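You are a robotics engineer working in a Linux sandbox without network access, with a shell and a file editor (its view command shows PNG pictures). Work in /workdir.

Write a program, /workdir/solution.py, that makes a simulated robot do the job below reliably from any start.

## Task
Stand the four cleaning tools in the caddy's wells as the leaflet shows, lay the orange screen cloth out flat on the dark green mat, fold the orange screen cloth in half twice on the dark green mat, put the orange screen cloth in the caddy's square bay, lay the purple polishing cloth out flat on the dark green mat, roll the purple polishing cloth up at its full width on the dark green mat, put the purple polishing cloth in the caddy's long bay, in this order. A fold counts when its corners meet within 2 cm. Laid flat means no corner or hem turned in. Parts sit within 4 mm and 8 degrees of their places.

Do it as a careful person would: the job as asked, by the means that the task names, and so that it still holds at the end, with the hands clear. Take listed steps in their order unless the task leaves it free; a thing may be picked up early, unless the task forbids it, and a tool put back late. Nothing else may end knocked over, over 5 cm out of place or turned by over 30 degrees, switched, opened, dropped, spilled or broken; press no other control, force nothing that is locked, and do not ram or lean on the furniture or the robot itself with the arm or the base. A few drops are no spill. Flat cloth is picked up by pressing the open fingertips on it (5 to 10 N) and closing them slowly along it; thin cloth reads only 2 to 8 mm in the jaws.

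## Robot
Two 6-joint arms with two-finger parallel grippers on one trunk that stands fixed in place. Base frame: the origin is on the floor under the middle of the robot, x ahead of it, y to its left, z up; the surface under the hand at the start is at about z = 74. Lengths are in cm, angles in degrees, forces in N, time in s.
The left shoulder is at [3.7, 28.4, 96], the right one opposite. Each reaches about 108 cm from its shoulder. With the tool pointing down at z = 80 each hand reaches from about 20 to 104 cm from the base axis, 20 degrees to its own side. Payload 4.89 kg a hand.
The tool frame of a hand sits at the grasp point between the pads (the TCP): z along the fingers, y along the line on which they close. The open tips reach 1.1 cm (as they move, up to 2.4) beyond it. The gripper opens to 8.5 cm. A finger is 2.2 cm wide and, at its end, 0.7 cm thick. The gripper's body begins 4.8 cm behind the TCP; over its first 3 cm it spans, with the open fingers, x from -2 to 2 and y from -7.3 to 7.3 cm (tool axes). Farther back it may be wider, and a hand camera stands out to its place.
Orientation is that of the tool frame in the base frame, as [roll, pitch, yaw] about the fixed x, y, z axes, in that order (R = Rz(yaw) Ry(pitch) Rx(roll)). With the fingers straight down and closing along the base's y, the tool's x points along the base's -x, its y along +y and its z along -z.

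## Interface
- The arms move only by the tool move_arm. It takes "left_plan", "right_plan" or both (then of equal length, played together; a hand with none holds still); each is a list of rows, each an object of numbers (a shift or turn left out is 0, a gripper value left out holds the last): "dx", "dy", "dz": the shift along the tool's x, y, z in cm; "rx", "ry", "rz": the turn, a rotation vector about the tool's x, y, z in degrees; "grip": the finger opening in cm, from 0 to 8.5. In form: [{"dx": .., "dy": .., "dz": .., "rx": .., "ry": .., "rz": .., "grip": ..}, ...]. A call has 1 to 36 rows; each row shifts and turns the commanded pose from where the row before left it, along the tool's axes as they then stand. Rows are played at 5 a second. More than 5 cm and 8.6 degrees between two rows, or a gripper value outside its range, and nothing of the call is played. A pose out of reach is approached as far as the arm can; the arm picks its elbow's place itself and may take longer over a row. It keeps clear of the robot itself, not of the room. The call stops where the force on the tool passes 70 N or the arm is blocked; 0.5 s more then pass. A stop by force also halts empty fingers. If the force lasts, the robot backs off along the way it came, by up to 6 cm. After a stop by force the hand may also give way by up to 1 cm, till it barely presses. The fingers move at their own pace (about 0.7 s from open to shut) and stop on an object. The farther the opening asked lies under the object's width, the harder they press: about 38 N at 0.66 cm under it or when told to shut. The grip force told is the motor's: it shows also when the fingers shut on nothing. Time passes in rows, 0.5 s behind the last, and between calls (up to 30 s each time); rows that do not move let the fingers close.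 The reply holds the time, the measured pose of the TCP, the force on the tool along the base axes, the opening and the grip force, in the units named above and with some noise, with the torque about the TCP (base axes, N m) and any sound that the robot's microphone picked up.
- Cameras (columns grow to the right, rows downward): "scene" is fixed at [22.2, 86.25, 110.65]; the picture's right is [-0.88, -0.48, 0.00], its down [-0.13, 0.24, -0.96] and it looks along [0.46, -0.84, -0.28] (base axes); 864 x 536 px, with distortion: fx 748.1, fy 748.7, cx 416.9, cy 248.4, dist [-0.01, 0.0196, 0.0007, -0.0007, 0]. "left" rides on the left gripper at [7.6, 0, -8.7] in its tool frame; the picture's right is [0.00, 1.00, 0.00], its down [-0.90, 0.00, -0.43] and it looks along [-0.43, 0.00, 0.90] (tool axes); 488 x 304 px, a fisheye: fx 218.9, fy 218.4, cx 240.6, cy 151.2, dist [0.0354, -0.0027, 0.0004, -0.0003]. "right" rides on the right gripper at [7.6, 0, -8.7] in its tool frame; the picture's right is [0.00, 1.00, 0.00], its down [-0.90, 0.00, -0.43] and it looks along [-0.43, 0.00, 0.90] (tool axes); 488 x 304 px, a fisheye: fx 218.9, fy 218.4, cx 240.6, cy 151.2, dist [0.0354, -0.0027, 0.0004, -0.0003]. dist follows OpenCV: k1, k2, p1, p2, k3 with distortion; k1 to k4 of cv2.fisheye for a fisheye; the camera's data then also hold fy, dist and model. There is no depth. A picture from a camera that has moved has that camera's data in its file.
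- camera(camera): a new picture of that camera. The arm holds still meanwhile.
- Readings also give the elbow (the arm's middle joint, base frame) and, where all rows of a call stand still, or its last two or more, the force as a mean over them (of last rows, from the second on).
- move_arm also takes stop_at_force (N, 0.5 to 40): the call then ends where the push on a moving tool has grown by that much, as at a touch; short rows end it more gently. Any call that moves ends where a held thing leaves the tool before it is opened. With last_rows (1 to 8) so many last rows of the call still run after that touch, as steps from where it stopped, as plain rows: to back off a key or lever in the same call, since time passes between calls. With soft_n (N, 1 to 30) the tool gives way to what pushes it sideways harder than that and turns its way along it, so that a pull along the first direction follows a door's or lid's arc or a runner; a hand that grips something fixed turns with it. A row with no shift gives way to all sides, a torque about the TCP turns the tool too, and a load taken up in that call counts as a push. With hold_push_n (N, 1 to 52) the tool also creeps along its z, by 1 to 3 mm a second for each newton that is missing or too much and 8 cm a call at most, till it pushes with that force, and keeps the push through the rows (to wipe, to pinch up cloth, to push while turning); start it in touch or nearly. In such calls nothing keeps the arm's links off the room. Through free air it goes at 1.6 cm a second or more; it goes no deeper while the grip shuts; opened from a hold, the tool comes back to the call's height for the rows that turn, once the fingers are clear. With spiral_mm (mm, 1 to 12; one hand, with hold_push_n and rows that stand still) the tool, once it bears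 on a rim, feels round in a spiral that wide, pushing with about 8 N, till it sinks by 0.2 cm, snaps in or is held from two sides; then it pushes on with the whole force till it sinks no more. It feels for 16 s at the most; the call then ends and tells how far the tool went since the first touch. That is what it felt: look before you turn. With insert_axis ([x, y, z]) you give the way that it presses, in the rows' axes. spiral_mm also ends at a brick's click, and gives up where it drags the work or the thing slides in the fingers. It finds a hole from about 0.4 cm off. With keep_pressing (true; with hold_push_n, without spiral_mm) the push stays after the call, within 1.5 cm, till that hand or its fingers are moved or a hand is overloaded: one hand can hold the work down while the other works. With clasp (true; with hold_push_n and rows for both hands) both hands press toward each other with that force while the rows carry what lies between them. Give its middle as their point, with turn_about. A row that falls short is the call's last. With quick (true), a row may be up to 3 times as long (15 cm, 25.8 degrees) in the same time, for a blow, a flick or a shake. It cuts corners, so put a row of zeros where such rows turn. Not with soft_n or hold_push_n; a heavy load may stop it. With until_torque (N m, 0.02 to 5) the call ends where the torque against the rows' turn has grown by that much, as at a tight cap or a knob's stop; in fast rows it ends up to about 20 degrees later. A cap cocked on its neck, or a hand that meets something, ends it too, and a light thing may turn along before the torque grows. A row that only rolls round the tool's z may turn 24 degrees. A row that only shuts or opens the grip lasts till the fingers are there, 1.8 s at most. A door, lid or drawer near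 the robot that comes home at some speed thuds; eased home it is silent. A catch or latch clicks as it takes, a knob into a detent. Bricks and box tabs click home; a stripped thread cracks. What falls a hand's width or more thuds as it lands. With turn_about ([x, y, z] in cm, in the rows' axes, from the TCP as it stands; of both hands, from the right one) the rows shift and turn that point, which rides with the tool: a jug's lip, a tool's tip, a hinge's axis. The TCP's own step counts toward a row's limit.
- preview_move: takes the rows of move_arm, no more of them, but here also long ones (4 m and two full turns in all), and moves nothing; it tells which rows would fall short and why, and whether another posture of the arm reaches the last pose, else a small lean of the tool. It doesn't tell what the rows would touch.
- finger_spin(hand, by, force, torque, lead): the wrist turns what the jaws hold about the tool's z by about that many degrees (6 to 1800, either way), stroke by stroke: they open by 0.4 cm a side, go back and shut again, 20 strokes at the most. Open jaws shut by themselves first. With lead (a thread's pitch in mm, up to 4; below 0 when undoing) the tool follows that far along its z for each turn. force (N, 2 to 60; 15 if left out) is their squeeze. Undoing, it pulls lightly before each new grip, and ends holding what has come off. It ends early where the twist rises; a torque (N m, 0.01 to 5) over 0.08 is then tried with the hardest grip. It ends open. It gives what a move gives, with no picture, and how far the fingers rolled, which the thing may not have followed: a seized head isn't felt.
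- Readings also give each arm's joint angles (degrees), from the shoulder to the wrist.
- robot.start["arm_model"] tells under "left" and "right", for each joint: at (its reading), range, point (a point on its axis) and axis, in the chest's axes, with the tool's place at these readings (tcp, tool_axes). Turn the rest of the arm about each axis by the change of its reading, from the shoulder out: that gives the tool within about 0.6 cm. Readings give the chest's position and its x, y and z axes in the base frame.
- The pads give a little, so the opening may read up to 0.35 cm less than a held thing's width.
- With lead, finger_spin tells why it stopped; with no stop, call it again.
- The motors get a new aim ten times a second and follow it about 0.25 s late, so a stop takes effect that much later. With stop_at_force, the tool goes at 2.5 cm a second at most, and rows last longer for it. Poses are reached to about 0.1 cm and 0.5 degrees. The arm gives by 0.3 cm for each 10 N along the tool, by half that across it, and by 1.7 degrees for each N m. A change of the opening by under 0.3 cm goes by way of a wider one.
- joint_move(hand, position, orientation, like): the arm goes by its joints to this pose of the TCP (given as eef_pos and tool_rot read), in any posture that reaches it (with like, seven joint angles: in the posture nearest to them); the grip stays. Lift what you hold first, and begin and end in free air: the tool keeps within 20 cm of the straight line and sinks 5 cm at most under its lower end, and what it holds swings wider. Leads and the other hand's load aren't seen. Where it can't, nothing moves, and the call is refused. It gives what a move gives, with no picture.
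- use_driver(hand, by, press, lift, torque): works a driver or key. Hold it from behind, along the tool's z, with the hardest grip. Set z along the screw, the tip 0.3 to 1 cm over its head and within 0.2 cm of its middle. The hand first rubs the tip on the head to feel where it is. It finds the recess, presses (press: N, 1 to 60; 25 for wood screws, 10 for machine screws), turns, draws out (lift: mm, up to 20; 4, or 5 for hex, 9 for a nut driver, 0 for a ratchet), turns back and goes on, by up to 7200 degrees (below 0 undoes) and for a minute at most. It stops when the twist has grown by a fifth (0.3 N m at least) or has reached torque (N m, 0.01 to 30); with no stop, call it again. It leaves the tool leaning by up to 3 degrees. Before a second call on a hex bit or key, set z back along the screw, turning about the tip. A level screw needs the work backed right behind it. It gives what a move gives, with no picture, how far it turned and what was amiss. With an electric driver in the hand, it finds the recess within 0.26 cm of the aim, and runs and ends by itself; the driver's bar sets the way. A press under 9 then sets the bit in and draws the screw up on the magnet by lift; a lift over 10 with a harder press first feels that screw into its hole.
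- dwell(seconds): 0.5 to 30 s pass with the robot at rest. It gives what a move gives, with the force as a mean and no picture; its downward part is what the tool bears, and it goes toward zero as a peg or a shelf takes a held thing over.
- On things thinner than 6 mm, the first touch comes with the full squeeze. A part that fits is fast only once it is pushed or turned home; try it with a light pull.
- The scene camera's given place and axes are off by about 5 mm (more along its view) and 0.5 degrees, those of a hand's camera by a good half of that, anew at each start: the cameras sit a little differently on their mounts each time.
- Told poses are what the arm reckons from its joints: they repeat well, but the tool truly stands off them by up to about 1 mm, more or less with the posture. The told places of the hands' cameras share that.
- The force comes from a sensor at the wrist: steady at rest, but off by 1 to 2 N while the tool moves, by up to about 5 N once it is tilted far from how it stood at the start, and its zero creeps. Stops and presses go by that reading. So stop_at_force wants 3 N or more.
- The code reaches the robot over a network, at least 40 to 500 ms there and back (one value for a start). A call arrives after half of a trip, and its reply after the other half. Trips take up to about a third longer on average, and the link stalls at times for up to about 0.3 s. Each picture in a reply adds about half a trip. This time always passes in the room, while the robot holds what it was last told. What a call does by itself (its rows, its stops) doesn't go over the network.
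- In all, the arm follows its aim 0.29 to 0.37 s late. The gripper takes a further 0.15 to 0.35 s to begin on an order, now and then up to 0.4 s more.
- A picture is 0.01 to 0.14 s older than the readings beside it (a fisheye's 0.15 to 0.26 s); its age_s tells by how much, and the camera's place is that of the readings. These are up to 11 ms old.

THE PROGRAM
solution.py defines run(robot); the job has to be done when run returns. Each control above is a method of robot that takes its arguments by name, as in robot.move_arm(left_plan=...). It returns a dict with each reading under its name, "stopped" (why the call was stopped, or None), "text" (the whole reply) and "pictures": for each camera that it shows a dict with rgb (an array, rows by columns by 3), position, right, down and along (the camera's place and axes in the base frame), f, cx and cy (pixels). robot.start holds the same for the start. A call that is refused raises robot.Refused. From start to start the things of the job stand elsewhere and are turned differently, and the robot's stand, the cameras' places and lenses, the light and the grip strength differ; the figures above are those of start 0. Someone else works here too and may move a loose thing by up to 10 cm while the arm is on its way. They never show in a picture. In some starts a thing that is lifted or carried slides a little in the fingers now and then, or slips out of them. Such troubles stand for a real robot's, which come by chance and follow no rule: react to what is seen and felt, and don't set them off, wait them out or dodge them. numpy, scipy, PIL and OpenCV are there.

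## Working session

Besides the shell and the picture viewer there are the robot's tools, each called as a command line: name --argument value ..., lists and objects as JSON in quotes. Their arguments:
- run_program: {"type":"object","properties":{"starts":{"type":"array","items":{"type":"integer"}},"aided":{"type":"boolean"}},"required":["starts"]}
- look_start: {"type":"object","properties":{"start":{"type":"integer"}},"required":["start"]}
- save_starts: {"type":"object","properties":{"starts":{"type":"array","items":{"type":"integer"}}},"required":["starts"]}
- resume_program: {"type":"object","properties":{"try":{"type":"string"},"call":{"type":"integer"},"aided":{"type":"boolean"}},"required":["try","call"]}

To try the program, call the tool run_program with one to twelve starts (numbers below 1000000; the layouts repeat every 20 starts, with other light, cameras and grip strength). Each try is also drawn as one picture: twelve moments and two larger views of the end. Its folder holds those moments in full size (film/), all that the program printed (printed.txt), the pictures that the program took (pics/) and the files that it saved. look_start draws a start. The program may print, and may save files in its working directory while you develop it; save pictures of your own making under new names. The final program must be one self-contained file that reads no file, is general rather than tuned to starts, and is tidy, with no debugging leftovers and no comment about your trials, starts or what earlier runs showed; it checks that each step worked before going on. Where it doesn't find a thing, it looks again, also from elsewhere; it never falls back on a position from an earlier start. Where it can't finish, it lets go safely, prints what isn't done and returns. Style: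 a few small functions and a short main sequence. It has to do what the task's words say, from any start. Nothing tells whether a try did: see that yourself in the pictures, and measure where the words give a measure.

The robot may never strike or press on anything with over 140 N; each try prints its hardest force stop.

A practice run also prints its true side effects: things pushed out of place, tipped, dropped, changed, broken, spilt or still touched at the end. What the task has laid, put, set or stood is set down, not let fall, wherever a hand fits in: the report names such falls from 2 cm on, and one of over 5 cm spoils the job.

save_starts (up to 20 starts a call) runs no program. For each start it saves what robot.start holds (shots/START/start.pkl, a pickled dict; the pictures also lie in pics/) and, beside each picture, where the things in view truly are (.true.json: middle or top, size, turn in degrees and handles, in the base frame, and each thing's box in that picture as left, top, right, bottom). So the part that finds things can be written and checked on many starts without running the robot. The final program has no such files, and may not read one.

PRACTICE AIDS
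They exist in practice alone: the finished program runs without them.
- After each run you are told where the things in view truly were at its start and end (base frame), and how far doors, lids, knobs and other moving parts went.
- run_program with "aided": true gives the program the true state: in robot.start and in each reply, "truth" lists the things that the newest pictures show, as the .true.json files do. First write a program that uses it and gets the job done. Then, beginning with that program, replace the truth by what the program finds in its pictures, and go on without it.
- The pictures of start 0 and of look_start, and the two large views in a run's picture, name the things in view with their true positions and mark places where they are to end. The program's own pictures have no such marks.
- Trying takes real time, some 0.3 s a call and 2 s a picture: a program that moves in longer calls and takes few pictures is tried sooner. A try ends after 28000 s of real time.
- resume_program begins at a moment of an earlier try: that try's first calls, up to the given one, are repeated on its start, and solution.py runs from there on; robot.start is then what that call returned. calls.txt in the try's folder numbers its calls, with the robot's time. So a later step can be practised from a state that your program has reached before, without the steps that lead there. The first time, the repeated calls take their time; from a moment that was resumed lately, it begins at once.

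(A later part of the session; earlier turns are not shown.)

```bash
cd /workdir; cat src/70_fold.py src/dbg.py src/main_f.py src/main_t.py; cat b.sh
```

```text
# ---------------------------------------------------------------- folding and rolling

HALF = ORANGE.size[0] / 2


def box_of(points):
    """The corners, anticlockwise from the far right one, of the rectangle that an outline follows."""
    yaw = wrap(cv2.minAreaRect(points.astype(np.float32))[2], 90)
    low, high = np.percentile(turned(points, -yaw), [4, 96], axis=0)
    return turned((low + high) / 2 + ROUND * (high - low) / 2, yaw)


def extent(box):
    """How far a box reaches away from the robot, and across."""
    return np.array([dist(box[1], box[2]), dist(box[0], box[1])])


def folded_to(points, size, slack):
    """Whether the outline is a full rectangle of that size, with no layer sticking out by more than slack."""
    box = box_of(points)
    excess = extent(box) - size
    return excess.min() > -1.2 and excess.max() < slack and gaps(points, box).max() < slack + 0.5


def withdraw(rig, hands, opening, mat):
    """Opens the fingers as they rise, and draws them back out of the cloth."""
    if max(fingertip(rig, h)[2] for h in hands) > TABLE + 5:
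        return put_down(rig, hands, mat)
    rig.move({h: [Pose(rig.pos(h) + UP * opening * 0.35, grip=opening), Pose(), Pose(),
                  Pose(rig.pos(h) + UP * opening * 0.5 + rig.rot(h).apply([0, 0, -3.5]))] for h in hands}, speed=6)
    lift_off(rig, hands, 8)


def fold_over(rig, points, side, target, mat):
    """Takes a side of the cloth by its corners, lays these on those of the opposite side and smooths them down."""
    out, hem = outward(side), VAR['hem']
    grips = edge_grips(points, side, 1.3, hem)
    spots = target[::-1] + np.outer([1.3, -1.3], unit(target[0] - target[1])) - outward(target) * (hem + VAR['back'])
    goals = pair_of_grips(*nearest(spots, [g.place + target.mean(0) - side.mean(0) for g in grips.values()]))
    if pinch(rig, shifted(grips, out * (hem + 0.8) / 2), hem + 0.8, out):
        peek(rig, ORANGE, 'pinch')  #DEV
        starts, way = {h: fingertip(rig, h)[:2] for h in HANDS}, dist(side.mean(0), target.mean(0))
        arc = ((0, 1.5), (0.15, 0.2 * way), (0.4, 0.33 * way), (0.55, 0.33 * way), (0.85, 0.14 * way), (1, 1.0))
        if carry(rig, [{h: g._replace(place=at(starts[h] + (g.place - starts[h]) * s + out * VAR['tilt'] * 0, TABLE + height), lean=g.lean - out * VAR['tilt'] * s) for h, g in goals.items()}
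                       for s, height in arc], speed=8):
            peek(rig, ORANGE, 'low')  #DEV
            if VAR['tilt']:
                withdraw(rig, HANDS, 1.2, mat)
            else:
                slide_fingers(rig, HANDS, -out, hem + 1.5, 3)
                lift_off(rig, HANDS, 5)
            peek(rig, ORANGE, 'set')  #DEV
            iron(rig, shifted(goals, -out * hem), -out)
    put_down(rig, HANDS, mat)


def fold_twice(rig, points, mat):
    """Folds the flat cloth's left half onto the right, then the near half onto the far. Gives the outline, or None."""
    for size, held in (((2 * HALF, HALF), 1), ((HALF, HALF), 2)):
        sides = sides_of(np.array([sharp_corner(points, corner) for corner in box_of(points)]))
        fold_over(rig, points, sides[held], sides[held - 2], mat)
        points = find_cloth(rig, ORANGE, mat, middle_of(points))
        say(rig, 'ACT', 'folded', extent(box_of(points)), gaps(points, box_of(points)), tfold(rig))  #DEV
        VAR.update(VAR.get('second', {}))  #DEV
        if not folded_to(points, size, FOLD_SLACK[0]):
            return None
    return points


def swing(rig, grips, shift, tilt, rest, peak=0.35):
    """Carries what the hands have pinched over the cloth, tipping the wrists that way. Tells whether it is still held."""
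    starts, length = {h: fingertip(rig, h)[:2] for h in grips}, np.linalg.norm(shift)
    return carry(rig, [{h: Grip(at(starts[h] + shift * s, TABLE + rest + peak * length * max(np.sin(np.pi * s), 0) ** 0.7), g.yaw,
                                np.multiply(g.lean, 1 - s) + unit(shift) * tilt * s) for h, g in grips.items()}
                       for s in (0.05, 0.15, 0.3, 0.5, 0.7, 0.85, 0.95, 1)], speed=10)


def roll_ends(rig, rear, out):
    """Looks down with both hands. Gives their grips on the roll's far side, and the cloth's length from there."""
    rig.move({h: tips_at(h, at(g.place - out * 5, TABLE + 13), g.yaw)._replace(grip=8) for h, g in rear.items()})
    grips, lengths = dict(rear), []
    for hand, grip in rear.items():
        view = rig.look(hand)
        seen = within(Frame(grip.place, bearing(out)), view.patch(largest(view.colour(*PURPLE.colour))))
        along = seen[abs(seen[:, 1]) < 2.5, 0]
        near, far = np.percentile(along, [0.5, 99.5]) if len(along) else (0, 0)
        grips[hand] = grip._replace(place=grip.place + out * far)
        lengths.append(far - near)
    say(rig, 'ends', np.array(lengths), np.array([g.place[0] for g in grips.values()]))  #DEV
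    return grips, max(lengths)


def roll_up(rig, points, mat):
    """Turns the far hem in, then turns the roll over and over towards the robot. Gives its outline, or None."""
    box = box_of(points)
    out, rolled = outward(box[:2]), 0.0
    rear = pair_of_grips(*box[:2].mean(0) + np.outer([7.1, -7.1], turned(out, 90)))
    for _ in range(11):
        inset, opening = VAR['roll'][:2] if rolled > 2 else (2.1, 3.8)
        grips = {h: Grip(g.place - out * inset, g.yaw, out * min(rolled / 14, 1) * VAR['roll'][2]) for h, g in rear.items()}
        if pinch(rig, grips, opening):
            if rolled > 15:
                rig.move({h: Pose(rig.pos(h) + at(out * 2, 0.4)) for h in HANDS}, speed=6)
            shift = np.interp(np.mean([rig.width(h) for h in HANDS]), [0.3, 0.6], VAR['roll'][3:]) if rolled > 2 else 4.2
            swing(rig, grips, -out * min(shift, 5.5 + rolled / 8), 56, 1.5 + rolled / 25)
        withdraw(rig, HANDS, 2.5 + rolled / 25, mat)
        snap(rig, PURPLE, 'flip')  #DEV
        rear, length = roll_ends(rig, rear, out)
        rolled = PURPLE.size[0] - length
        if length < 8 or rear["left"].place[0] < mat.centre[0] - 9:
            break
    points = find_cloth(rig, PURPLE, mat, mat.centre)
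    thickness, width = extent(box_of(points))
    say(rig, 'ACT', 'rolled', float(thickness), float(width))  #DEV
    return points if thickness < 8 and width > PURPLE.size[1] - 2 else None


# ---------------------------------------------------------------- putting the cloths in the caddy

def standing_tools(caddy):
    return np.vstack([tool_balls(tool, standing(placed(caddy, tool.well), FLOOR)) for tool in TOOLS])


def ease(path, caddy, opening):
    """How well the right hand gets through some stations over the caddy."""
    poses = [tips_at("right", *grip)._replace(grip=opening) for grip in path]
    forced = max(dist(lean_and_yaw(pose.rot)[:2], turned(grip.lean, 90)) for pose, grip in zip(poses, path))
    room = min(clearance(pose, standing_tools(caddy)) for pose in poses)
    return min(room, 1.5) - forced / 10 - abs(path[0].yaw) / 200 - 9 * (abs(path[0].yaw) > 145)


def in_bay(rig, cloth, caddy, bay, mat):
    """The cloth's outline in the bay's own frame, if all of it lies in the bay."""
    frame = Frame(placed(caddy, bay.middle), caddy.yaw)
    points, _ = spot_cloth(look_down(rig, "right", frame.centre, 40), cloth, mat, FLOOR + 1.5)
    say(rig, 'ACT', 'bay', None if points is None else abs(within(frame, points)).max(0), tfold(rig))  #DEV
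    if points is not None and (abs(within(frame, points)) < np.divide(bay.size, 2) + 0.6).all():
        return within(frame, points)


def trail_in(rig, grip, out, path, caddy, bay, turns):
    """Lifts the cloth by the end that the right hand holds and lays it in a bay, its loose end first."""
    def stations(way, middle):
        yaw = wrap(grip.yaw + bearing(way) - bearing(out))
        return [Grip(at(middle + way * ahead, FLOOR + height), yaw, way * tilt) for ahead, height, tilt in path]

    up = stations(out, fingertip(rig, "right")[:2] - out * path[-1][0])[::-1]
    down = max((stations(heading(caddy.yaw + turn), placed(caddy, bay.middle)) for turn in turns), key=lambda s: ease(s, caddy, 4))
    if carry(rig, [{"right": g} for g in up + down[:1]], speed=12):
        snap(rig, ORANGE if bay is SQUARE_BAY else PURPLE, 'over')  #DEV
        carry(rig, [{"right": g} for g in down], speed=7)
        snap(rig, ORANGE if bay is SQUARE_BAY else PURPLE, 'low')  #DEV


def stow_packet(rig, points, caddy, mat):
    """Takes the folded cloth by its four corners, so that they stay together, and lays it in the square bay."""
    box = box_of(points)
    out, turns = unit(box[0] - box[2]), (45, 135, -135, -45)
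    tip = points[np.argmax(points @ out)]
    if VAR['stow'] == 'S':
        grip, opening, way, back = Grip(box[0] - out * 3.2, bearing(out)), 7, (0, 0), 15.8
    elif VAR['stow'] == 'D':
        grip, opening, way, back = Grip(box[0] - out * 2.5, bearing(out) + 90), 6, out, 14
    else:
        out, turns = outward(box[:2]), (0, 90, 180, 270)
        grip, opening, way, back = Grip(box[:2].mean(0) - out * 1.5, bearing(out) + 90), 4.6, out, 10.2
    half = 9.5 if back > 12 else 6.9
    if pinch(rig, {"right": grip}, opening, way):
        peek(rig, ORANGE, 'clamp', ["right"])  #DEV
        start, end = -half - 0.5, back - half
        path = ((start, back + 16, -15), (start, back + 1, -15), (start + 0.3 * back, 0.85 * back, -20), (end - 0.25 * back, 0.4 * back, -15), (end, 0.8, 0))
        trail_in(rig, grip, out, path, caddy, SQUARE_BAY, turns)
    withdraw(rig, ["right"], 4, mat)
    snap(rig, ORANGE, 'set')  #DEV
    points = in_bay(rig, ORANGE, caddy, SQUARE_BAY, mat)
    return points is not None and folded_to(points, (HALF, HALF), 2.0)


def stow_roll(rig, points, caddy, mat):
    """Takes the roll near one end and lays it along the long bay."""
    box = box_of(points)
    out, ahead = unit(box[0] - box[1]), VAR['ahead']
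    grip, back = Grip(box.mean(0) + out * ahead, bearing(out)), 12.4 + ahead
    if pinch(rig, {"right": grip}, OPEN):
        snap(rig, PURPLE, 'clamp')  #DEV
        path = ((-7, back + 15, -20), (-7, back + 1, -20), (-4, 0.8 * back, -20), (ahead - 3, 0.35 * back, -15), (ahead + 0.5, 0.8, 0))
        trail_in(rig, grip, out, path, caddy, LONG_BAY, (90, -90))
    withdraw(rig, ["right"], 5, mat)
    snap(rig, PURPLE, 'set')  #DEV
    points = in_bay(rig, PURPLE, caddy, LONG_BAY, mat)
    return points is not None and np.ptp(points[:, 1]) > PURPLE.size[1] - 2.5



# ---- DEV ONLY
import time, pickle, json
_T0=time.time()
def log(*a):
    with open('log.txt','a') as o: print(*a,file=o)
_move,_look=Rig.play,Rig.look
def _m(self,rows,**o):
    r=_move(self,rows,**o)
    if r and 'as much as was asked' not in r: log('   STOP',self.state['clock'],r)
    for l in self.state['text'].split('\n'):
        if not l.startswith(('clock','left_','right_','chest','left joints','right joints','stopped','stops so far')): log('   TXT',self.state['clock'],l[:250])
    return r
Rig.play=_m
_N=[0]
def _l(self,hand):
    if hand!="scene": self.settle()
    r=self.robot.camera(camera=hand); p=r['pictures'][hand]
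    if r.get('truth'):
        self.truth=getattr(self,'truth',{}); self.truth.update({t['name']:t for t in r['truth']})
    import sys
    f=sys._getframe(1); names=[]
    while f and len(names)<4:
        if not f.f_code.co_name.startswith('<'): names.append(f.f_code.co_name)
        f=f.f_back
    with open('looks.jsonl','a') as o:
        o.write(json.dumps(dict(n=_N[0],cloth=getattr(self,'cloth',''),hand=hand,clock=self.state['clock'],by=names,position=[float(x) for x in p['position']],mount=[float(x) for x in self.mount.get(hand,[])],width=self.state.get(hand+'_grip_width'),pos=self.state.get(hand+'_eef_pos'),rot=self.state.get(hand+'_tool_rot'),truth=r.get('truth')))+'\n')
    _N[0]+=1
    return View(p,self.mount[hand],Pose(self.pos(hand),self.rot(hand),self.width(hand))) if hand!='scene' else None
Rig.look=_l
def say(rig,*a):
    log(f"[{rig.state['clock']:.0f}s/{time.time()-_T0:.0f} p{_N[0]}]",*[np.round(x,2).tolist() if isinstance(x,(np.ndarray,float)) else x for x in a])
def init_truth(rig):
    rig.truth={t['name']:t for t in rig.robot.start.get('truth',[])}
def terr(rig,name,p):
    t=getattr(rig,'truth',{}).get(name)
    return '' if not t else f"true-est {np.round(np.array(t['centre'][:2])-p[:2],2)} z {t.get('foot_top_z')} tilt {t.get('tilt')}"
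def tcloth(rig,c):
    t=getattr(rig,'truth',{}).get(c.name)
    if not t: return ''
    K=np.array(t['own_corners']); return f"T {np.round(dist(K,np.roll(K,1,0)),1)} top {t['top_z']-74:.1f} open {t['lies_open']}"
def run(robot):
    try: main(robot)
    except Exception:
        import traceback; log('CRASH',traceback.format_exc())
LIMIT=[9999]
STATE={}
FOLD_SLACK=[1.5]
SNAPS=[True]
def snap(rig,c,tag=''):
    if not SNAPS[0]: return
    rig.cloth=c.name; rig.settle(); rig.look('scene'); t=getattr(rig,'truth',{}).get(c.name)
    say(rig,'SNAP',tag,*((np.array(t['own_corners']),t['top_z']) if t else ()),[rig.width(h) for h in HANDS])
def tfold(rig):
    t=getattr(rig,'truth',{}).get(ORANGE.name)
    if not t: return ''
    K=np.array(t['own_corners']); D=np.sort(dist(K[:,None],K)[np.triu_indices(4,1)]); return f"TF {np.round(D,1)} top {t['top_z']-74:.1f}"
def resume(robot,k):
    rig=Rig(robot); m,mat,cad=STATE[k]; rig.mount={h:np.array(v) for h,v in m.items()}; mat=Frame(np.array(mat[0]),mat[1]); rig.table_edge=mat.centre[0]-21.5
    return rig,mat,Frame(np.array(cad[0]),cad[1])
VAR={'hem':2.8,'back':0,'tilt':0,'stow':'D','rub':2,'ahead':6,'roll':(1.6,4.4,8,7.5,5)}
def peek(rig,c,tag,hands=HANDS):
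    if not SNAPS[0]: return
    snap(rig,c,tag)
    for h in hands: rig.look(h); say(rig,'PEEK',tag)
CAD=[(68.2,-45,48),(79.8,-43.9,26),(73.5,-53.9,-83),(65,-50.5,-11),(78.3,-47,3),(81.5,-47.1,-174),(56.6,-46.6,-126),(61,-35.4,-109),(62.7,-36.7,-172),(72.6,-38.5,42),(77.5,-52,75),(78.9,-41,-127),(73.7,-50.7,-88),(70.4,-39.9,13),(67,-48.9,-104),(67,-50.6,-172),(59.9,-47.3,106),(67.1,-54,70),(72.4,-34.1,-95),(57.8,-54,-96)]
def which(caddy): return int(np.argmin(dist(np.array(CAD)*[1,1,.3],[*caddy.centre,caddy.yaw*.3])))
def guarded(f):
    try: f()
    except Exception:
        import traceback; log('CRASH',traceback.format_exc())
def main(robot):
    rig=Rig(robot); FOLD_SLACK[0]=4
    mat,views=survey(rig); rig.table_edge=mat.centre[0]-21.5
    travel(rig, {"left": resting("left", mat)})
    caddy = find_caddy(rig, mat.centre + [3, -47]); k=which(caddy)
    VAR.update(open=(7.5,6,6)[k%3],apex=k%3==2,roll=[(1.6,4.4,8,7.5,5),(1.1,3.5,8,7.2,5.8),(1.4,4.4,22,7.5,5.3)][k//3%3 if k<9 else k%3]); say(rig,k,VAR)
    caddy=stand_tools(rig,mat,caddy,views); say(rig,'TOOLS done')
    pickle.dump((rig.mount,tuple(mat),tuple(caddy)),open('state.pkl','wb'))
    def orange():
        LIMIT[0]=rig.state['clock']+480
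        P=lay_flat(rig,ORANGE,mat,mat.centre+[-7,33]); say(rig,'FLAT',area(P)/np.prod(ORANGE.size))
        if area(P)>0.9*np.prod(ORANGE.size): P=fold_twice(rig,P,mat)
        if P is None: P=find_cloth(rig,ORANGE,mat,mat.centre)
        travel(rig,{'left':resting('left',mat)})
        if area(P)<260: say(rig,'STOWED',stow_packet(rig,P,caddy))
        else:
            pinch(rig,{'right':Grip(P.mean(0),0)},7)
            travel(rig,{'right':reachable('right',at(placed(caddy,SQUARE_BAY.middle),TABLE+8),facing())},TABLE+34); let_go(rig,'right',8.5)
    def purple():
        LIMIT[0]=max(rig.state['clock']+380,1150)
        P=lay_flat(rig,PURPLE,mat,mat.centre+[16,32]); say(rig,'FLAT',area(P)/np.prod(PURPLE.size))
        if area(P)<0.88*np.prod(PURPLE.size) or np.ptp(P[:,0])<30: return
        P=roll_up(rig,P,mat)
        if P is None: P=find_cloth(rig,PURPLE,mat,mat.centre)
        travel(rig,{'left':resting('left',mat)})
        if extent(box_of(P))[0]<11: say(rig,'STOWED',stow_roll(rig,P,caddy))
    guarded(orange); guarded(purple)
def main(robot):
    if robot.start['clock']<600:
        rig,mat,caddy=resume(robot,8); FOLD_SLACK[0]=4; VAR['second']={'tilt':45,'hem':3.2}
        P=fold_twice(rig,find_cloth(rig,ORANGE,mat,mat.centre),mat)
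        if P is not None:
            park(rig,'left',mat); say(rig,'STOWED',stow_packet(rig,P,caddy,mat))
    else:
        rig,mat,caddy=resume(robot,0)
cd /workdir; cat src/[0-9]*.py src/dbg.py src/${1:-main_t}.py src/state.py > solution.py; python3 -c "import ast;ast.parse(open('/workdir/solution.py').read())"
```

```bash
cd /workdir; cat src/30_caddy.py src/40_tools.py
```

```text
# ---------------------------------------------------------------- finding the caddy and the tools

CADDY_SIZE = np.array([25.9, 30.7])         # over the middles of its rims
RIM, WELL_RIM, FLOOR = TABLE + 2.7, TABLE + 3.4, TABLE + 0.4
DIVIDERS = [((4.55, -14.5), (4.55, 14.5)), ((-12.2, 2.55), (3.8, 2.55))]
Bay = namedtuple("Bay", "middle size")
SQUARE_BAY, LONG_BAY = Bay((-4.2, -6.4), (17.2, 17.6)), Bay((8.75, 0.0), (8.1, 30.4))

# A tool's parts are turned shapes: a colour and (height, radius) pairs. It is held at the height hold.
Tool = namedtuple("Tool", "name colour parts hold width well")
TOOLS = [                                   # in the leaflet's order, with the wells that it shows
    Tool("swab tube", (218, 18, 0.3, 1.0, 0.2),
         [("white", [(0, 1.25), (7, 1.25)]), ("own", [(7, 1.32), (8.3, 1.32), (8.5, 1.15)])],
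         7.3, 2.65, (-6.2, 5.4)),
    Tool("screen cleaner bottle", (179, 17, 0.35, 1.0, 0.18),
         [("own", [(0, 1.55), (0.4, 1.75), (3.6, 1.75)]), ("white", [(3.6, 1.77), (7.8, 1.77)]),
          ("own", [(7.8, 1.75), (8.3, 1.7), (9.2, 1.05), (9.5, 1.0)]), ("white", [(9.5, 1.1), (12.4, 1.1)])],
         8.3, 3.5, (-10.0, 12.4)),
    Tool("keyboard brush", (47, 6, 0.6, 1.0, 0.25),
         [("own", [(0, 0.8), (0.3, 0.87), (7.2, 0.87)]), ("metal", [(7.2, 0.87), (8.7, 0.87)]),
          ("dark", [(8.7, 0.9), (11.4, 1.18), (12.1, 0.8)])],
         10.8, 2.3, (2.0, 5.4)),
    Tool("air blower", (10, 7, 0.6, 1.0, 0.15),
         [("own", [(0, 1.5), (0.7, 1.9), (2, 2.2), (3.5, 2.28), (5, 2.15), (6.3, 1.85), (7.4, 1.35), (8, 0.8)]),
          ("dark", [(8, 0.62), (12.6, 0.3)])],
         8.2, 3.9, (-2.0, 11.8)),
]
Stance = namedtuple("Stance", "foot axis")


def climb(score, start, steps, rounds=6):
    """The arguments near start for which score is highest, and that score."""
    best, steps = np.array(start, float), np.array(steps, float)
    top = score(best)
    for _ in range(rounds):
        for _ in range(8):
            before = top
            for step in np.vstack([np.diag(steps), -np.diag(steps)]):
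                value = score(best + step)
                if value > top:
                    best, top = best + step, value
            if top == before:
                break
        steps /= 2
    return best, top


def grid(centre, half, step):
    marks = np.arange(-half, half + step / 2, step)
    return np.asarray(centre)[:2] + np.stack(np.meshgrid(marks, marks, indexing="ij"), -1)


def rim_marks():
    points, normals = outline(CADDY_SIZE, 0.7)
    inner = [np.linspace(a, b, int(dist(a, b) / 0.4)) for a, b in DIVIDERS]
    across = [np.tile(turned(unit(line[-1] - line[0]), 90), (len(line), 1)) for line in inner]
    return np.vstack([points, *inner]), np.vstack([normals, *across])


def fit_rims(view, caddy):
    """The caddy's frame fitted to the bright lines of its rims, and the share of them that was found."""
    points, normals = rim_marks()
    for reach in (12, 8, 6):
        lines = view.across(at(placed(caddy, points), RIM), turned(normals, caddy.yaw), reach)
        ridge = -ndimage.gaussian_filter1d(sample(view.rgb[..., 2], lines), 4.5, 1, order=2)[:, 12:-12]
        seen = sample(view.free, lines).min(1) > 0.9
        good = seen & (ridge.max(1) > 0.1)
        if good.sum() < 40:
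            return caddy, 0.0
        found = view.on_plane(lines[np.arange(len(lines)), ridge.argmax(1) + 12][good], RIM)
        fit = least_squares(lambda p: np.sum((within(Frame(p[:2], p[2]), found) - points[good]) * normals[good], 1),
                            [*caddy.centre, caddy.yaw], loss="cauchy", f_scale=reach ** 2 / 500)
        caddy = Frame(fit.x[:2], wrap(fit.x[2]))
    return caddy, np.sum(abs(fit.fun) < 0.13) / seen.sum()


def spot_caddy(view, near):
    """The caddy's frame, if the view shows it within some 20 cm of a place."""
    places = grid(near, 45, 0.5)
    greyness = view.colour(0, 180, 0, 0.2, 0.12, 0.8) * 1.0 - wooden(view)
    greyness = sample(greyness, view.pixels(at(places, RIM - 0.5)))
    guesses = []
    for yaw in range(0, 180, 3):
        beyond = (abs(turned(grid((0, 0), 23, 0.5), -yaw)) - CADDY_SIZE / 2).max(-1)
        pattern = np.select([beyond < 0.2, beyond < 2.5], [1.0, -1.5]).astype(np.float32)
        _, score, _, (column, row) = cv2.minMaxLoc(cv2.matchTemplate(greyness, pattern, cv2.TM_CCORR))
        guesses.append((score, Frame(places[row + 46, column + 46], yaw)))
    guess = max(guesses, key=lambda g: g[0])[1]
    caddy, share = max((fit_rims(view, Frame(guess.centre, guess.yaw + turn)) for turn in (0, 180)), key=lambda f: f[1])
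    return caddy if share > 0.6 else None


def rings(profile, stance):
    side = unit(np.cross(stance.axis, [0.36, 0.48, 0.8]))
    ring = heading(np.arange(0, 360, 15)).T @ [side, np.cross(stance.axis, side)]
    return np.vstack([stance.foot + height * stance.axis + radius * ring for height, radius in profile])


def length(tool):
    return tool.parts[-1][1][-1][0]


class Likeness:
    """Tells how well a tool in a given stance explains the colours round one place in some views."""

    def __init__(self, tool, views, place):
        self.tool, self.crops = tool, []
        for view in views:
            middle, half = view.pixels(place), int(11 * view.focal[0] / max(dist(place, view.eye), 16))
            zoom = 70 / half
            pixels = middle + grid((0, 0), 70, 1)[..., ::-1] / zoom
            kinds = {"own": view.colour(*tool.colour), "white": view.colour(0, 180, 0, 0.25, 0.5),
                     "dark": view.colour(0, 180, 0, 0.35, 0, 0.4), "metal": view.free, "free": view.free}
            self.crops.append((view, middle, zoom, {kind: sample(mask, pixels) for kind, mask in kinds.items()}))

    def __call__(self, stance):
        shared, either, plain, plain_area = 0.0, 1.0, 0.0, 1.0
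        for view, middle, zoom, masks in self.crops:
            eye_height = (view.eye - stance.foot) @ stance.axis
            own = np.zeros(masks["own"].shape, np.uint8)
            for kind, profile in sorted(self.tool.parts, key=lambda part: -abs(part[1][0][0] - eye_height)):
                corners = (view.pixels(rings(profile, stance)) - middle) * zoom + 70
                hull = cv2.convexHull((corners * 16).astype(np.int32))
                cv2.fillConvexPoly(own, hull, int(kind == "own"), shift=4)
                if kind != "own":
                    part = cv2.fillConvexPoly(np.zeros_like(own), hull, 1, shift=4) > 0
                    plain, plain_area = plain + masks[kind][part].sum(), plain_area + masks["free"][part].sum()
            both = masks["own"][own > 0].sum()
            shared, either = shared + both, either + masks["free"][own > 0].sum() + masks["own"].sum() - both
        return 0.9 * shared / either + 0.1 * plain / plain_area


def standing(xy, z=TABLE):
    return Stance(at(xy, z), UP)


def girth(tool):
    return max(radius for _, radius in tool.parts[0][1])


def lying(tool, xy, direction):
    """The stance of a tool on its side, with the middle of its coloured part over xy."""
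    axis = at(heading(direction), 0)
    return Stance(at(xy, TABLE + girth(tool)) - axis * colour_height(tool), axis)


def colour_height(tool):
    return np.mean([[p[0][0], p[-1][0]] for kind, p in tool.parts if kind == "own"][-1])


def blobs(view, tool):
    """The middles of the largest patches of a tool's colour."""
    _, _, stats, middles = cv2.connectedComponentsWithStats(view.colour(*tool.colour).astype(np.uint8))
    return [middles[k] for k in np.argsort(-stats[:, 4])[1:4] if stats[k, 4] >= 12]


def spot_standing(tool, views):
    """The likeliest stance of a tool upright on the table, and how well it fits."""
    guesses = [view.on_plane(blob, TABLE + colour_height(tool)) for view in views for blob in blobs(view, tool)]
    tests = [(Likeness(tool, views, at(xy, TABLE + 6)), xy) for xy in guesses]
    if not tests:
        return None, 0.0
    likeness, xy = max(tests, key=lambda test: test[0](standing(test[1])))
    xy, score = climb(lambda p: likeness(standing(p)), xy, [0.5, 0.5], 5)
    return standing(xy), score


def spot_lying(tool, views):
    """The likeliest stance of a tool on its side, and how well it fits."""
    fits = [(None, 0.0)]
    for xy in [view.on_plane(blob, TABLE + girth(tool)) for view in views for blob in blobs(view, tool)]:
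        likeness = Likeness(tool, views, at(xy, TABLE + 1))
        direction = max(range(0, 360, 20), key=lambda d: likeness(lying(tool, xy, d)))
        if likeness(lying(tool, xy, direction)) > 0.2:
            best, score = climb(lambda p: likeness(lying(tool, p[:2], p[2])), [*xy, direction], [0.4, 0.4, 8], 4)
            fits.append((lying(tool, best[:2], best[2]), score))
    return max(fits, key=lambda fit: fit[1])


def spot_tool(tool, views):
    """A tool's stance, upright or fallen, or None."""
    stance, score = spot_standing(tool, views)
    if score < 0.7:
        stance, score = max((stance, score + 0.05), spot_lying(tool, views), key=lambda fit: fit[1])
    return stance if score > 0.4 else None


def above(tool, height):
    """The tool without what lies under a height."""
    kind, profile = tool.parts[0]
    cut = [(height, np.interp(height, *zip(*profile)))] + [ring for ring in profile if ring[0] > height]
    return tool._replace(parts=[(kind, cut), *tool.parts[1:]])


def crispness(tool, views, stance):
    """How sharply the colours change across the outline of the tool's two upper parts."""
    total = 0.0
    for view in views:
        for _, profile in tool.parts[-2:]:
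            hull = cv2.convexHull(view.pixels(rings(profile, stance)).astype(np.float32))[:, 0]
            sides = np.roll(hull, -1, 0) - hull
            lengths = np.linalg.norm(sides, axis=1) + 1e-6
            points = hull + np.linspace(0.1, 0.9, 5)[:, None, None] * sides
            out = turned(sides, 90) / lengths[:, None]
            change = dist(sample(view.rgb, points + out), sample(view.rgb, points - out))
            total += np.sum(np.sqrt(change + 10) * sample(view.free, points) * lengths) / lengths.sum()
    return total


def sharpened(tool, views, stance):
    xy, _ = climb(lambda p: crispness(tool, views, standing(p, stance.foot[2])), stance.foot[:2], [0.06, 0.06], 3)
    return standing(xy, stance.foot[2])


# ---------------------------------------------------------------- looking round

def spare_reach(hand, pos, rot):
    """How much farther the arm could stretch at this pose; negative if it doesn't get there."""
    axes = rot.as_matrix()
    wrist = pos - 24.2 * axes[:, 2] - at(BASE[hand], 96)
    azimuth = bearing(wrist) + SIDE[hand] * np.degrees(np.arcsin(12.3 / max(np.hypot(*wrist[:2]), 13)))
    across = at(heading(azimuth + 90), 0)
    link = unit(np.cross(axes[:, 2], across))
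    if link @ axes[:, 0] > 0.97:            # the last joint is at its end
        return -10.0
    return 81.0 - np.linalg.norm(wrist - across * (wrist @ across) - 10 * link)


def reachable(hand, pos, rot):
    """The pose, drawn towards the arm's base as far as it takes to reach it."""
    pos = np.array(pos, float)
    for _ in range(40):
        if spare_reach(hand, pos, rot) > 1:
            break
        pos[:2] -= unit(pos[:2] - BASE[hand])
    return Pose(pos, rot)


def travel(rig, goals, height=TRAVEL):
    """Takes hands up, across and down to their poses."""
    paths = {}
    for hand, goal in goals.items():
        start = rig.pos(hand)
        paths[hand] = [Pose(at(start, max(start[2], height))),
                       Pose(at(goal.pos, max(goal.pos[2], height)), goal.rot, goal.grip), Pose(goal.pos)]
    return rig.move(paths)


def resting(hand, mat):
    return Pose(at(mat.centre + [-8, 42 * SIDE[hand]], TABLE + 30), facing(), OPEN)


def look_from(rig, hand, xy, height, yaw=0.0, lean=10.0):
    travel(rig, {hand: reachable(hand, at(xy, TABLE + height), facing(yaw, lean))._replace(grip=OPEN)})
    return rig.look(hand)


def survey(rig):
    """Finds the mat and trues the hand cameras on its edges. Gives its frame and the views taken."""
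    rough = None
    for fallback in ((62, 0), (50, -12), (75, 12), (50, 12), (75, -12)):
        seen = np.vstack([view.patch(largest(green(view))) for view in map(rig.look, HANDS)])
        middle = np.percentile(seen, [2, 98], axis=0).mean(0) if len(seen) > 2000 else np.array(fallback, float)
        travel(rig, {"left": resting("left", Frame(middle, 0)),
                     "right": Pose(at(middle - [0, 8], TABLE + 38), facing(0, 10), OPEN)})
        views = {hand: [rig.look(hand)] for hand in HANDS}
        rough = spot_mat(views["right"][0])
        if rough:
            break
    if not rough:
        raise Failed("the mat was not found")
    for x, y, height, yaw, lean in ((-9, 19, 22, -25, 0), (12, 20, 23, 35, 15), (0, 28, 26, -75, 5)):
        travel(rig, {h: reachable(h, at(rough[0].centre + [x, y * SIDE[h]], TABLE + height), facing(yaw * SIDE[h], lean))
                     for h in HANDS})
        for hand in HANDS:
            views[hand].append(rig.look(hand))
    rig.mount, mat, _ = calibrate(views, *rough)
    return mat, views["right"] + views["left"]


def find_caddy(rig, near):
    """The caddy's frame, from a view of the right hand straight over it."""
    for shift in ((0, 0), (0, 0), (-12, 0), (12, 0), (0, -15), (0, 15)):
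        caddy = spot_caddy(look_from(rig, "right", np.add(near, shift), 26), np.add(near, shift))
        if caddy and dist(caddy.centre, np.add(near, shift)) > 8:
            caddy = spot_caddy(look_from(rig, "right", caddy.centre, 26), caddy.centre)
        if caddy:
            return caddy
    raise Failed("the caddy was not found")


# ---------------------------------------------------------------- standing the tools in their wells

CARRY = 14.3                 # a carried tool's foot is this high over the table, above the other tools


def hand_balls(opening):
    """Balls (x, y, z, radius in the tool frame) that enclose the fingers, the gripper and its camera."""
    half, tip = opening / 2, tip_reach(opening)
    fingers = [(0, half + 0.6, tip - 1.2, 1.2), (0, half + 0.8, tip - 3, 1.4), (0, half + 1.8, -2.8, 1.9),
               (0, half / 2 + 3.4, -6.5, 2.1)]
    return np.array(fingers + [(x, -y, z, r) for x, y, z, r in fingers]
                    + [(0, 0, -11, 4.3), (0, 0, -16, 4.5), (0, 0, -22, 5.5), (8.3, 0, -10.2, 2.8)])


def tool_balls(tool, stance):
    return np.array([(*(stance.foot + height * stance.axis), radius) for _, profile in tool.parts
                     for height, radius in [*profile, np.mean(profile, 0)]])


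def clearance(pose, obstacles):
    """The gap between the hand at a pose and the nearest of some balls."""
    balls = hand_balls(pose.grip)
    middles = pose.pos + pose.rot.apply(balls[:, :3])
    return np.min(dist(middles[:, None], obstacles[:, :3]) - balls[:, 3:] - obstacles[:, 3], initial=9.0)


def best_turn(hand, point, rot, opening, obstacles):
    """The roomiest way to hold the hand, turned about the vertical, at a point and above it; and its merit."""
    def merit(turn):
        pose = Pose(point, Rotation.from_euler("z", turn, degrees=True) * rot, opening)
        room = min(clearance(pose._replace(pos=point + UP * rise), obstacles) for rise in (0, 3))
        reach = min(spare_reach(hand, point + UP * rise, pose.rot) for rise in (0, CARRY))
        yaw = abs(lean_and_yaw(pose.rot)[3])
        return min(room, 2.0) + 2 * min(reach, 0) - yaw / 200 - 9 * (yaw > 150), pose
    return max(map(merit, range(0, 360, 10)), key=lambda option: option[0])


def plan_grasp(tool, stance, well, obstacles):
    """The right hand's pose to take a standing tool: upright if reach allows, else leaning."""
    options = []
    for lean in (0, -12, -24, -36, -45):
        merit, pose = best_turn("right", stance.foot + UP * tool.hold, facing(0, lean), tool.width + 2.4, obstacles)
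        onward, _ = best_turn("right", at(well, FLOOR + tool.hold), pose.rot, tool.width + 1.2, obstacles)
        options.append((min(merit, onward) + lean / 30, pose))
    return max(options, key=lambda option: option[0])[1]


def holding(held, rot, foot):
    """The hand's pose that brings the foot of the held tool to a point."""
    return Pose(foot - rot.apply(held.foot), rot)


def let_go(rig, hand, opening):
    rig.grip(hand, opening, rows=3)
    rig.move({hand: reachable(hand, at(rig.pos(hand), max(rig.pos(hand)[2], TABLE + 17)), rig.rot(hand))})


def lift_tool(rig, tool, stance, grasp):
    """Comes down on a tool, grips and lifts it. Gives its stance in the tool frame, or None."""
    over = grasp.pos + UP * (length(tool) + 2.8 - tool.hold if stance.axis[2] else 5)
    travel(rig, {"right": grasp._replace(pos=over)}, TABLE + 16.5)
    rig.move({"right": grasp}, stop_at_force=5)
    if dist(rig.pos("right"), grasp.pos) < 0.8:
        rig.grip("right", min(tool.width, 2 * girth(tool)) - 1.2, rows=4)
        back = rig.rot("right").inv()
        held = Stance(back.apply(stance.foot - rig.pos("right")) * [1, 0, 1], back.apply(stance.axis))
        say(rig, 'width', rig.width("right"))  #DEV
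        if abs(rig.width("right") - tool.width) < 0.9:
            high = reachable("right", grasp.pos + UP * CARRY, grasp.rot)
            if not rig.move({"right": [Pose(grasp.pos + UP), high]}, speed=15):
                return held
    let_go(rig, "right", grasp.grip)
    return None


def after_sliding(rig, view, tool, held):
    """The held tool's stance in the tool frame as the hand's camera shows it, or None if it is gone."""
    pos, rot = rig.pos("right"), rig.rot("right")
    likeness = Likeness(tool, [view], pos)
    score, slide = max((likeness(Stance(pos + rot.apply(held.foot - s * held.axis), rot.apply(held.axis))), s)
                       for s in np.arange(-1, 6, 0.2))
    say(rig, 'slide', float(slide), float(score)) if abs(slide) > 0.5 or score < 0.55 else 0  #DEV
    if score < 0.25:
        return None
    return held._replace(foot=held.foot - slide * held.axis) if slide > 0.7 else held


def take_tool(rig, tool, stance, well, obstacles):
    """Looks closely at a standing tool from two places and takes it, unless it has moved."""
    grasp = plan_grasp(tool, stance, well, obstacles)
    sideways = grasp.rot.apply([0, 1, 0])
    over = at(grasp.pos, TABLE + 16.5)
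    aside = over + at(turned(sideways[:2], -90), 0) * 5 + sideways * np.copysign(7, sideways @ (rig.pos("right") - over))
    views = []
    for place in (aside, over):
        travel(rig, {"right": reachable("right", place, grasp.rot)._replace(grip=OPEN)}, TABLE + 16.5)
        views.append(rig.look("right"))
    (seen, score), (last, _) = spot_standing(tool, views), spot_standing(tool, views[1:])
    if score < 0.35 or not last or max(dist(seen.foot, stance.foot), 3 * dist(seen.foot, last.foot)) > 2:
        say(rig, 'moved?', float(score), seen and seen.foot, last and last.foot)  #DEV
        return None
    stance = sharpened(tool, views, seen)
    say(rig, tool.name, float(score), terr(rig, tool.name, stance.foot))  #DEV
    return lift_tool(rig, tool, stance, grasp._replace(pos=stance.foot + UP * tool.hold))


def insert_tool(rig, tool, held, caddy, obstacles):
    """Carries the held tool to its well and lowers it in. Gives the caddy's frame as last seen."""
    for _ in range(4):
        seat = at(placed(caddy, tool.well), FLOOR + tool.hold)
        rot = best_turn("right", seat, rig.rot("right"), tool.width + 1.2, obstacles)[1].rot
        rot = Rotation.align_vectors([UP], [rot.apply(held.axis)])[0] * rot
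        held = after_sliding(rig, rig.look("right"), tool, held)
        if not held or travel(rig, {"right": reachable("right", *holding(held, rot, at(caddy.centre, TABLE + CARRY))[:2])},
                              TABLE + CARRY - rot.apply(held.foot)[2]):
            break
        view = rig.look("right")
        caddy, held = spot_caddy(view, caddy.centre) or caddy, after_sliding(rig, view, tool, held)
        well = placed(caddy, tool.well)
        if not held or rig.move({"right": [holding(held, rot, at(well, z)) for z in (TABLE + CARRY, WELL_RIM + 3)]}):
            break
        again, share = fit_rims(rig.look("right"), caddy)
        say(rig, 'over well', placed(again, tool.well) - well, float(share), terr(rig, tool.name, well))  #DEV
        if share > 0.4 and dist(placed(again, tool.well), well) < 0.4:
            mouth, bottom = (holding(held, rot, at(well, z)) for z in (WELL_RIM + 0.5, FLOOR - 0.5))
            rig.move({"right": [mouth, bottom]}, speed=2.2, stop_at_force=4)
            say(rig, 'down', rig.pos("right") - bottom.pos)  #DEV
            if rig.pos("right")[2] > bottom.pos[2] + 0.85 and rig.width("right") > tool.width - 0.9:
                rig.still("right", 3, hold_push_n=8, spiral_mm=4, insert_axis=rot.inv().apply(-UP).tolist())
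                say(rig, 'spiral', rig.pos("right") - bottom.pos)  #DEV
            break
    else:
        set_tool_down(rig, tool, held, rig.rot("right"), standing(placed(caddy, SQUARE_BAY.middle), FLOOR))
    let_go(rig, "right", tool.width + 1.2)
    return caddy


def seated(rig, tool, caddy):
    """Looks whether a tool stands on the floor of its well. Gives that and the caddy's frame."""
    for yaw in (0, 60, -60):
        view = look_from(rig, "right", placed(caddy, tool.well) - heading(yaw) * 3, 19, yaw, 0)
        caddy = spot_caddy(view, caddy.centre) or caddy
        well = placed(caddy, tool.well)
        likeness = Likeness(above(tool, WELL_RIM - FLOOR), [view], at(well, FLOOR + 7))
        score, rise = max((likeness(standing(well, FLOOR + z)), z) for z in (0, 1.5, 3))
        say(rig, 'seated', float(score), rise, terr(rig, tool.name, well))  #DEV
        if score > 0.3 and rise == 0:
            return True, caddy
    return False, caddy


def set_tool_down(rig, tool, held, rot, stance):
    pose = holding(held, rot, stance.foot)
    if not travel(rig, {"right": Pose(pose.pos + UP * 3, rot)}):
        rig.move({"right": Pose(pose.pos - UP, rot)}, speed=2, stop_at_force=4)
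    let_go(rig, "right", 2 * girth(tool) + 2.5)


def raise_fallen(rig, tool, stance, mat, obstacles):
    """Stands a fallen tool up on a free spot; if it lies badly for that, lays it down better first."""
    spots = grid(mat.centre - [4, 4], 10, 2).reshape(-1, 2)
    spot = max(spots, key=lambda p: min(dist(p, obstacles[:, :2]).min(), 17) - dist(p, (6, -42)) / 20)
    direction, opening = bearing(stance.axis), 2 * girth(tool) + 2.6
    grasp = Pose(at(stance.foot + stance.axis * (5 if girth(tool) > 2 else 6.5), TABLE + 2.7), facing(direction, 45), opening)
    easy = min(spare_reach("right", grasp.pos + UP * rise, grasp.rot) for rise in (0, CARRY)) > 0
    if easy and abs(direction) < 150 and clearance(grasp, obstacles) > 0.5:
        rot, goal = best_turn("right", at(spot, TABLE + 7), facing(0, -45), opening, obstacles)[1].rot, standing(spot)
    else:
        grasp = Pose(at(stance.foot + stance.axis * 4.5, TABLE + 2.6), facing(wrap(direction, 180)), opening)
        rot, goal = facing(wrap(direction, 180) - direction - 115), lying(tool, spot, -115)
    say(rig, 'fallen', tool.name, stance.foot, float(direction), goal.axis, terr(rig, tool.name, stance.foot + stance.axis * length(tool) / 2))  #DEV
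    held = lift_tool(rig, tool, stance, grasp)
    if held:
        set_tool_down(rig, tool, held, rot, goal)


def find_tool(rig, tool, mat, near):
    """A tool's stance, from pairs of views: round where it was, then over the rest of the table."""
    for place in (near, *(mat.centre + shift for shift in ((0, -22), (0, -50), (0, 5), (18, -8)))):
        stance = None
        for _ in range(2):
            stance = spot_tool(tool, [look_from(rig, "right", place[:2] + [2, side], 22) for side in (-7, 7)])
            if not stance or dist(stance.foot[:2], place[:2]) < 13:
                break
            place = stance.foot
        if stance:
            return stance
    raise Failed(f"the {tool.name} was not found")


def stand_tools(rig, mat, caddy, views):
    """Stands each tool in its well, in the leaflet's order. Gives the caddy's frame."""
    stances = {tool.name: spot_tool(tool, views) or find_tool(rig, tool, mat, mat.centre) for tool in TOOLS}
    for tool in TOOLS:
        for _ in range(8):
            stance = stances[tool.name]
            obstacles = np.vstack([tool_balls(t, stances[t.name]) for t in TOOLS if t is not tool])
            if stance.axis[2] == 0:
                raise_fallen(rig, tool, stance, mat, obstacles)
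            elif held := take_tool(rig, tool, stance, placed(caddy, tool.well), obstacles):
                done, caddy = seated(rig, tool, insert_tool(rig, tool, held, caddy, obstacles))
                if done:
                    stances[tool.name] = standing(placed(caddy, tool.well), FLOOR)
                    break
            stances[tool.name] = find_tool(rig, tool, mat, rig.pos("right"))
        else:
            raise Failed(f"the {tool.name} does not stand in its well")
    return caddy
```

```bash
cd /workdir; cat dev.py pk.py mx.py ds.py t1.py
```

```text
import json,cv2,numpy as np,glob,os,pickle
def load(p):
    d=json.load(open(p.replace('.png','.json')))
    for k in ('position','right','down','along','dist'): d[k]=np.array(d[k],float)
    d['rgb']=cv2.imread(p)[:,:,::-1].copy(); return d
def proj(pic,P):
    P=np.asarray(P,float); q=(P-pic['position'])@np.array([pic['right'],pic['down'],pic['along']]).T
    k=pic['dist']
    if pic['model']=='fisheye':
        r=np.hypot(q[...,0],q[...,1])+1e-9; t=np.arctan2(r,q[...,2]); t2=t*t
        s=t*(1+t2*(k[0]+t2*(k[1]+t2*(k[2]+t2*k[3]))))/r; x,y=q[...,0]*s,q[...,1]*s
    else:
        a,b=q[...,0]/q[...,2],q[...,1]/q[...,2]; r=a*a+b*b; s=1+r*(k[0]+r*(k[1]+r*k[4]))
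        x=a*s+2*k[2]*a*b+k[3]*(r+2*a*a); y=b*s+k[2]*(r+2*b*b)+2*k[3]*a*b
    return np.stack([pic['cx']+pic['f']*x,pic['cy']+pic['fy']*y],-1)
def top(pic,c,half,z,res=0.05,yaw=0):
    """up = +x, left = +y"""
    g=np.arange(half,-half,-res); X,Y=np.meshgrid(g,g,indexing='ij'); a=np.radians(yaw)
    P=np.stack([c[0]+X*np.cos(a)-Y*np.sin(a),c[1]+X*np.sin(a)+Y*np.cos(a),0*X+z],-1)
    uv=proj(pic,P).astype(np.float32)
    return cv2.remap(pic['rgb'],uv[...,0],uv[...,1],cv2.INTER_CUBIC)
def sheet(ims,cols,name='v/a.png',w=None,rgb=True,labels=None):
    if w: ims=[cv2.resize(i,(w,int(round(i.shape[0]*w/i.shape[1]))),interpolation=cv2.INTER_AREA) for i in ims]
    H=max(i.shape[0] for i in ims);W=max(i.shape[1] for i in ims)
    rows=-(-len(ims)//cols); o=np.zeros((rows*H,cols*W,3),np.uint8)
    for k,i in enumerate(ims):
        if i.ndim==2: i=np.dstack([i]*3)
        o[k//cols*H:k//cols*H+i.shape[0],k%cols*W:k%cols*W+i.shape[1]]=i
        if labels: cv2.putText(o,str(labels[k]),(k%cols*W+4,k//cols*H+H-6),0,.45,(255,0,0),1,cv2.LINE_AA)
    cv2.imwrite(name,o[:,:,::-1] if rgb else o)
def looks(run):
    """all looks of a run, in order, with their pictures"""
    L=[json.loads(l) for l in open(run+'/looks.jsonl')]
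    F=[f for f in sorted(glob.glob(run+'/pics/*.png'),key=lambda f:int(os.path.basename(f).split('_')[0])) if not os.path.basename(f).startswith('000_')]
    F=F[len(F)-len(L):] if len(F)>len(L) else F
    for l,f in zip(L,F): l['file']=f
    return L
def lib(*parts):
    import types; m=types.ModuleType('s')
    for f in (parts or sorted(glob.glob('/workdir/src/[0-9]*.py'))): exec(compile(open(f).read(),f,'exec'),m.__dict__)
    return m
def view(S,l,mount=None):
    return S.View(load(l['file']),np.array(l['mount']) if mount is None else mount,S.Pose(np.array(l['pos']),S.Rotation.from_euler('xyz',l['rot'],degrees=True),l['width']))
def u8(v): return np.clip(v.rgb,0,255).astype(np.uint8)
def tru(l): return {t['name']:t for t in l['truth'] or []}
np.set_printoptions(precision=2,suppress=True,linewidth=200)
def cloth_top(S,l,cloth,half=21,res=.14,marks=True,centre=None):
    v=view(S,l); P,whole=S.spot_cloth(v,cloth); c=centre if centre is not None else (S.middle_of(P) if P is not None else v.eye[:2])
    G=S.grid(c,half,res)[::-1,::-1]; im=np.clip(S.sample(v.rgb,v.pixels(S.at(G,74.2)))*(1.1 if cloth is S.ORANGE else 1.5),0,255).astype(np.uint8)
    px=lambda p:tuple(np.round(((c+half-np.array(p)[:2])/res)[::-1]).astype(int).tolist())
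    if marks and P is not None:
        for p in P[::3]: cv2.circle(im,px(p),0,(255,255,255))
        if S.area(P)>.6*np.prod(cloth.size):
            K=S.spread_corners(P,cloth.size); cv2.polylines(im,[np.array([px(k) for k in K])],True,(255,255,0))
    t=tru(l).get(cloth.name)
    if t:
        for k in t['own_corners']: cv2.circle(im,px(k),2,(0,255,0),-1)
    return im
import sys,re
from dev import *
S=lib()
# pk.py run starts w cols tagregex : hand camera crops round the fingertips for PEEKs, top views for ACTs
ims=[];lab=[];pat=re.compile(sys.argv[5]); H=int(os.environ.get('H',75))
for st in sys.argv[2].split(','):
  run=f'runs/{sys.argv[1]}_start{st}'
  A={int(m[1])-1:(m[2],m[3]) for m in re.finditer(r'p(\d+)\] (PEEK|ACT) (\S+)',open(run+'/log.txt').read())}
  for l in looks(run):
    k,tag=A.get(l['n'],('','-'))
    if not pat.fullmatch(tag): continue
    c=S.ORANGE if l['cloth']==S.ORANGE.name else S.PURPLE
    if k=='PEEK':
        v=view(S,l); im=cv2.resize(u8(v)[190-H:190+H,240-H:240+H],(600,600),interpolation=cv2.INTER_CUBIC)
    else: im=cloth_top(S,l,c,half=16,res=.08,marks=False)
    ims.append(im); lab.append(f"{st}:{l['n']} {l['hand'][0]} {tag}")
sheet(ims,int(sys.argv[4]),w=int(sys.argv[3]),labels=lab)
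import sys,re
from dev import *
S=lib()
# mx.py run starts(comma) O|P w cols tagregex : looks with matching tags over several starts
c=S.ORANGE if sys.argv[3]=='O' else S.PURPLE; w=int(sys.argv[4]); n=int(sys.argv[5]); pat=re.compile(sys.argv[6])
ims=[];lab=[];H=int(os.environ.get('H',90))
for st in sys.argv[2].split(','):
  run=f'runs/{sys.argv[1]}_start{st}'
  A={}
  for m in re.finditer(r'p(\d+)\] (?:ACT |SNAP )?((?<=ACT )\S+|(?<=SNAP )\S+|FLAT|tail|next|taut|ends)',open(run+"/log.txt").read()): A[int(m[1])-(m[2]!="taut")]=m[2]
  for l in looks(run):
    if l.get('cloth')!=c.name or not pat.fullmatch(A.get(l['n'],'-')): continue
    if l['hand']=='scene':
        p=load(l['file']); t=tru(l).get(c.name)
        if not t: continue
        u,v=proj(p,t['centre']).astype(int); u=min(max(u,H),864-H); v=min(max(v,H),536-H)
        im=cv2.resize(np.clip(p['rgb']*1.4,0,255).astype(np.uint8)[v-H:v+H,u-H:u+H],(600,600),interpolation=cv2.INTER_CUBIC)
    else:
        h=float(os.environ.get('HALF',17 if c is S.ORANGE else 22)); im=cloth_top(S,l,c,half=h,res=h/200,marks=False)
    ims.append(im); lab.append(f"{st}:{l['n']} {A.get(l['n'],'')}")
sheet(ims,n,w=w,labels=lab)
from dev import *
import sys
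S=lib(); D=pickle.load(open('v/ds.pkl','rb')) if os.path.exists('v/ds.pkl') else []
have={d['run'] for d in D}
for run in sorted(glob.glob('runs/0*')):
    if run in have or not os.path.exists(run+'/looks.jsonl') or run<'runs/007': continue
    for l in looks(run):
        if l['hand']=='scene' or not l.get('truth') or 'file' not in l or not ({'find_cloth','held_outline'}&set(l['by'])): continue
        cs=[c for c in (S.ORANGE,S.PURPLE) if l.get('cloth',c.name)==c.name]
        v=view(S,l)
        for c in cs:
            t=tru(l).get(c.name)
            if not t: continue
            P,whole=S.spot_cloth(v,c)
            if P is None or S.dist(S.middle_of(P),t['centre'][:2])>8 or S.dist(S.middle_of(P),v.eye[:2])>25 or not(whole or 'held_outline' in l['by']): continue
            m=S.middle_of(P); G=S.grid(m,25,.25)
            D.append(dict(run=run,n=l['n'],c=c.name[0],P=P,K=np.array(t['own_corners']),open=t.get('lies_open'),top=t['top_z']-74,held='held_outline' in l['by'],m=m,im=np.clip(S.sample(v.rgb,v.pixels(S.at(G,74.2))),0,255).astype(np.uint8)))
pickle.dump(D,open('v/ds.pkl','wb')); print(len(D),np.histogram([d['open'] for d in D],np.arange(0,1.11,.1))[0])
from dev import *
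from fake import Fake
S=lib('solution.py'); S.log=lambda *a:print(*a[1:3],end=' | ') if a[1] in('ACT','tail','next') or 'SHORT' in a[0] else 0
S.snap=S.peek=lambda *a:0; S.FOLD_SLACK[0]=99
def sp(rig): print(min(S.spare_reach(h,p,r) for h,p,r,g in rig.robot.trace),'t',rig.robot.t)
L=looks('runs/013_start8'); rig,mat,cad=S.resume(Fake(),8); it=iter([35,37,39,39,41,42,43,46,47,48,48,48]+[48]*50)
S.Rig.look=lambda self,h: None if h=='scene' else view(S,L[next(it)])
P=S.lay_flat(rig,S.ORANGE,mat,mat.centre+[-7,30]); sp(rig)
rig,mat,cad=S.resume(Fake(),8); S.fold_twice(rig,P,mat); sp(rig)
S.unfurl(rig,P[0],2,S.heading(45),mat)
S.stow_roll(rig,P,cad,mat)
for v in 'SDE': S.VAR['stow']=v; S.stow_packet(rig,P,cad,mat)
L=looks('runs/013_start0'); it=iter([52]*60); rig,mat,cad=S.resume(Fake(),0)
S.roll_up(rig,S.find_cloth(rig,S.PURPLE,mat,mat.centre),mat); sp(rig)
```

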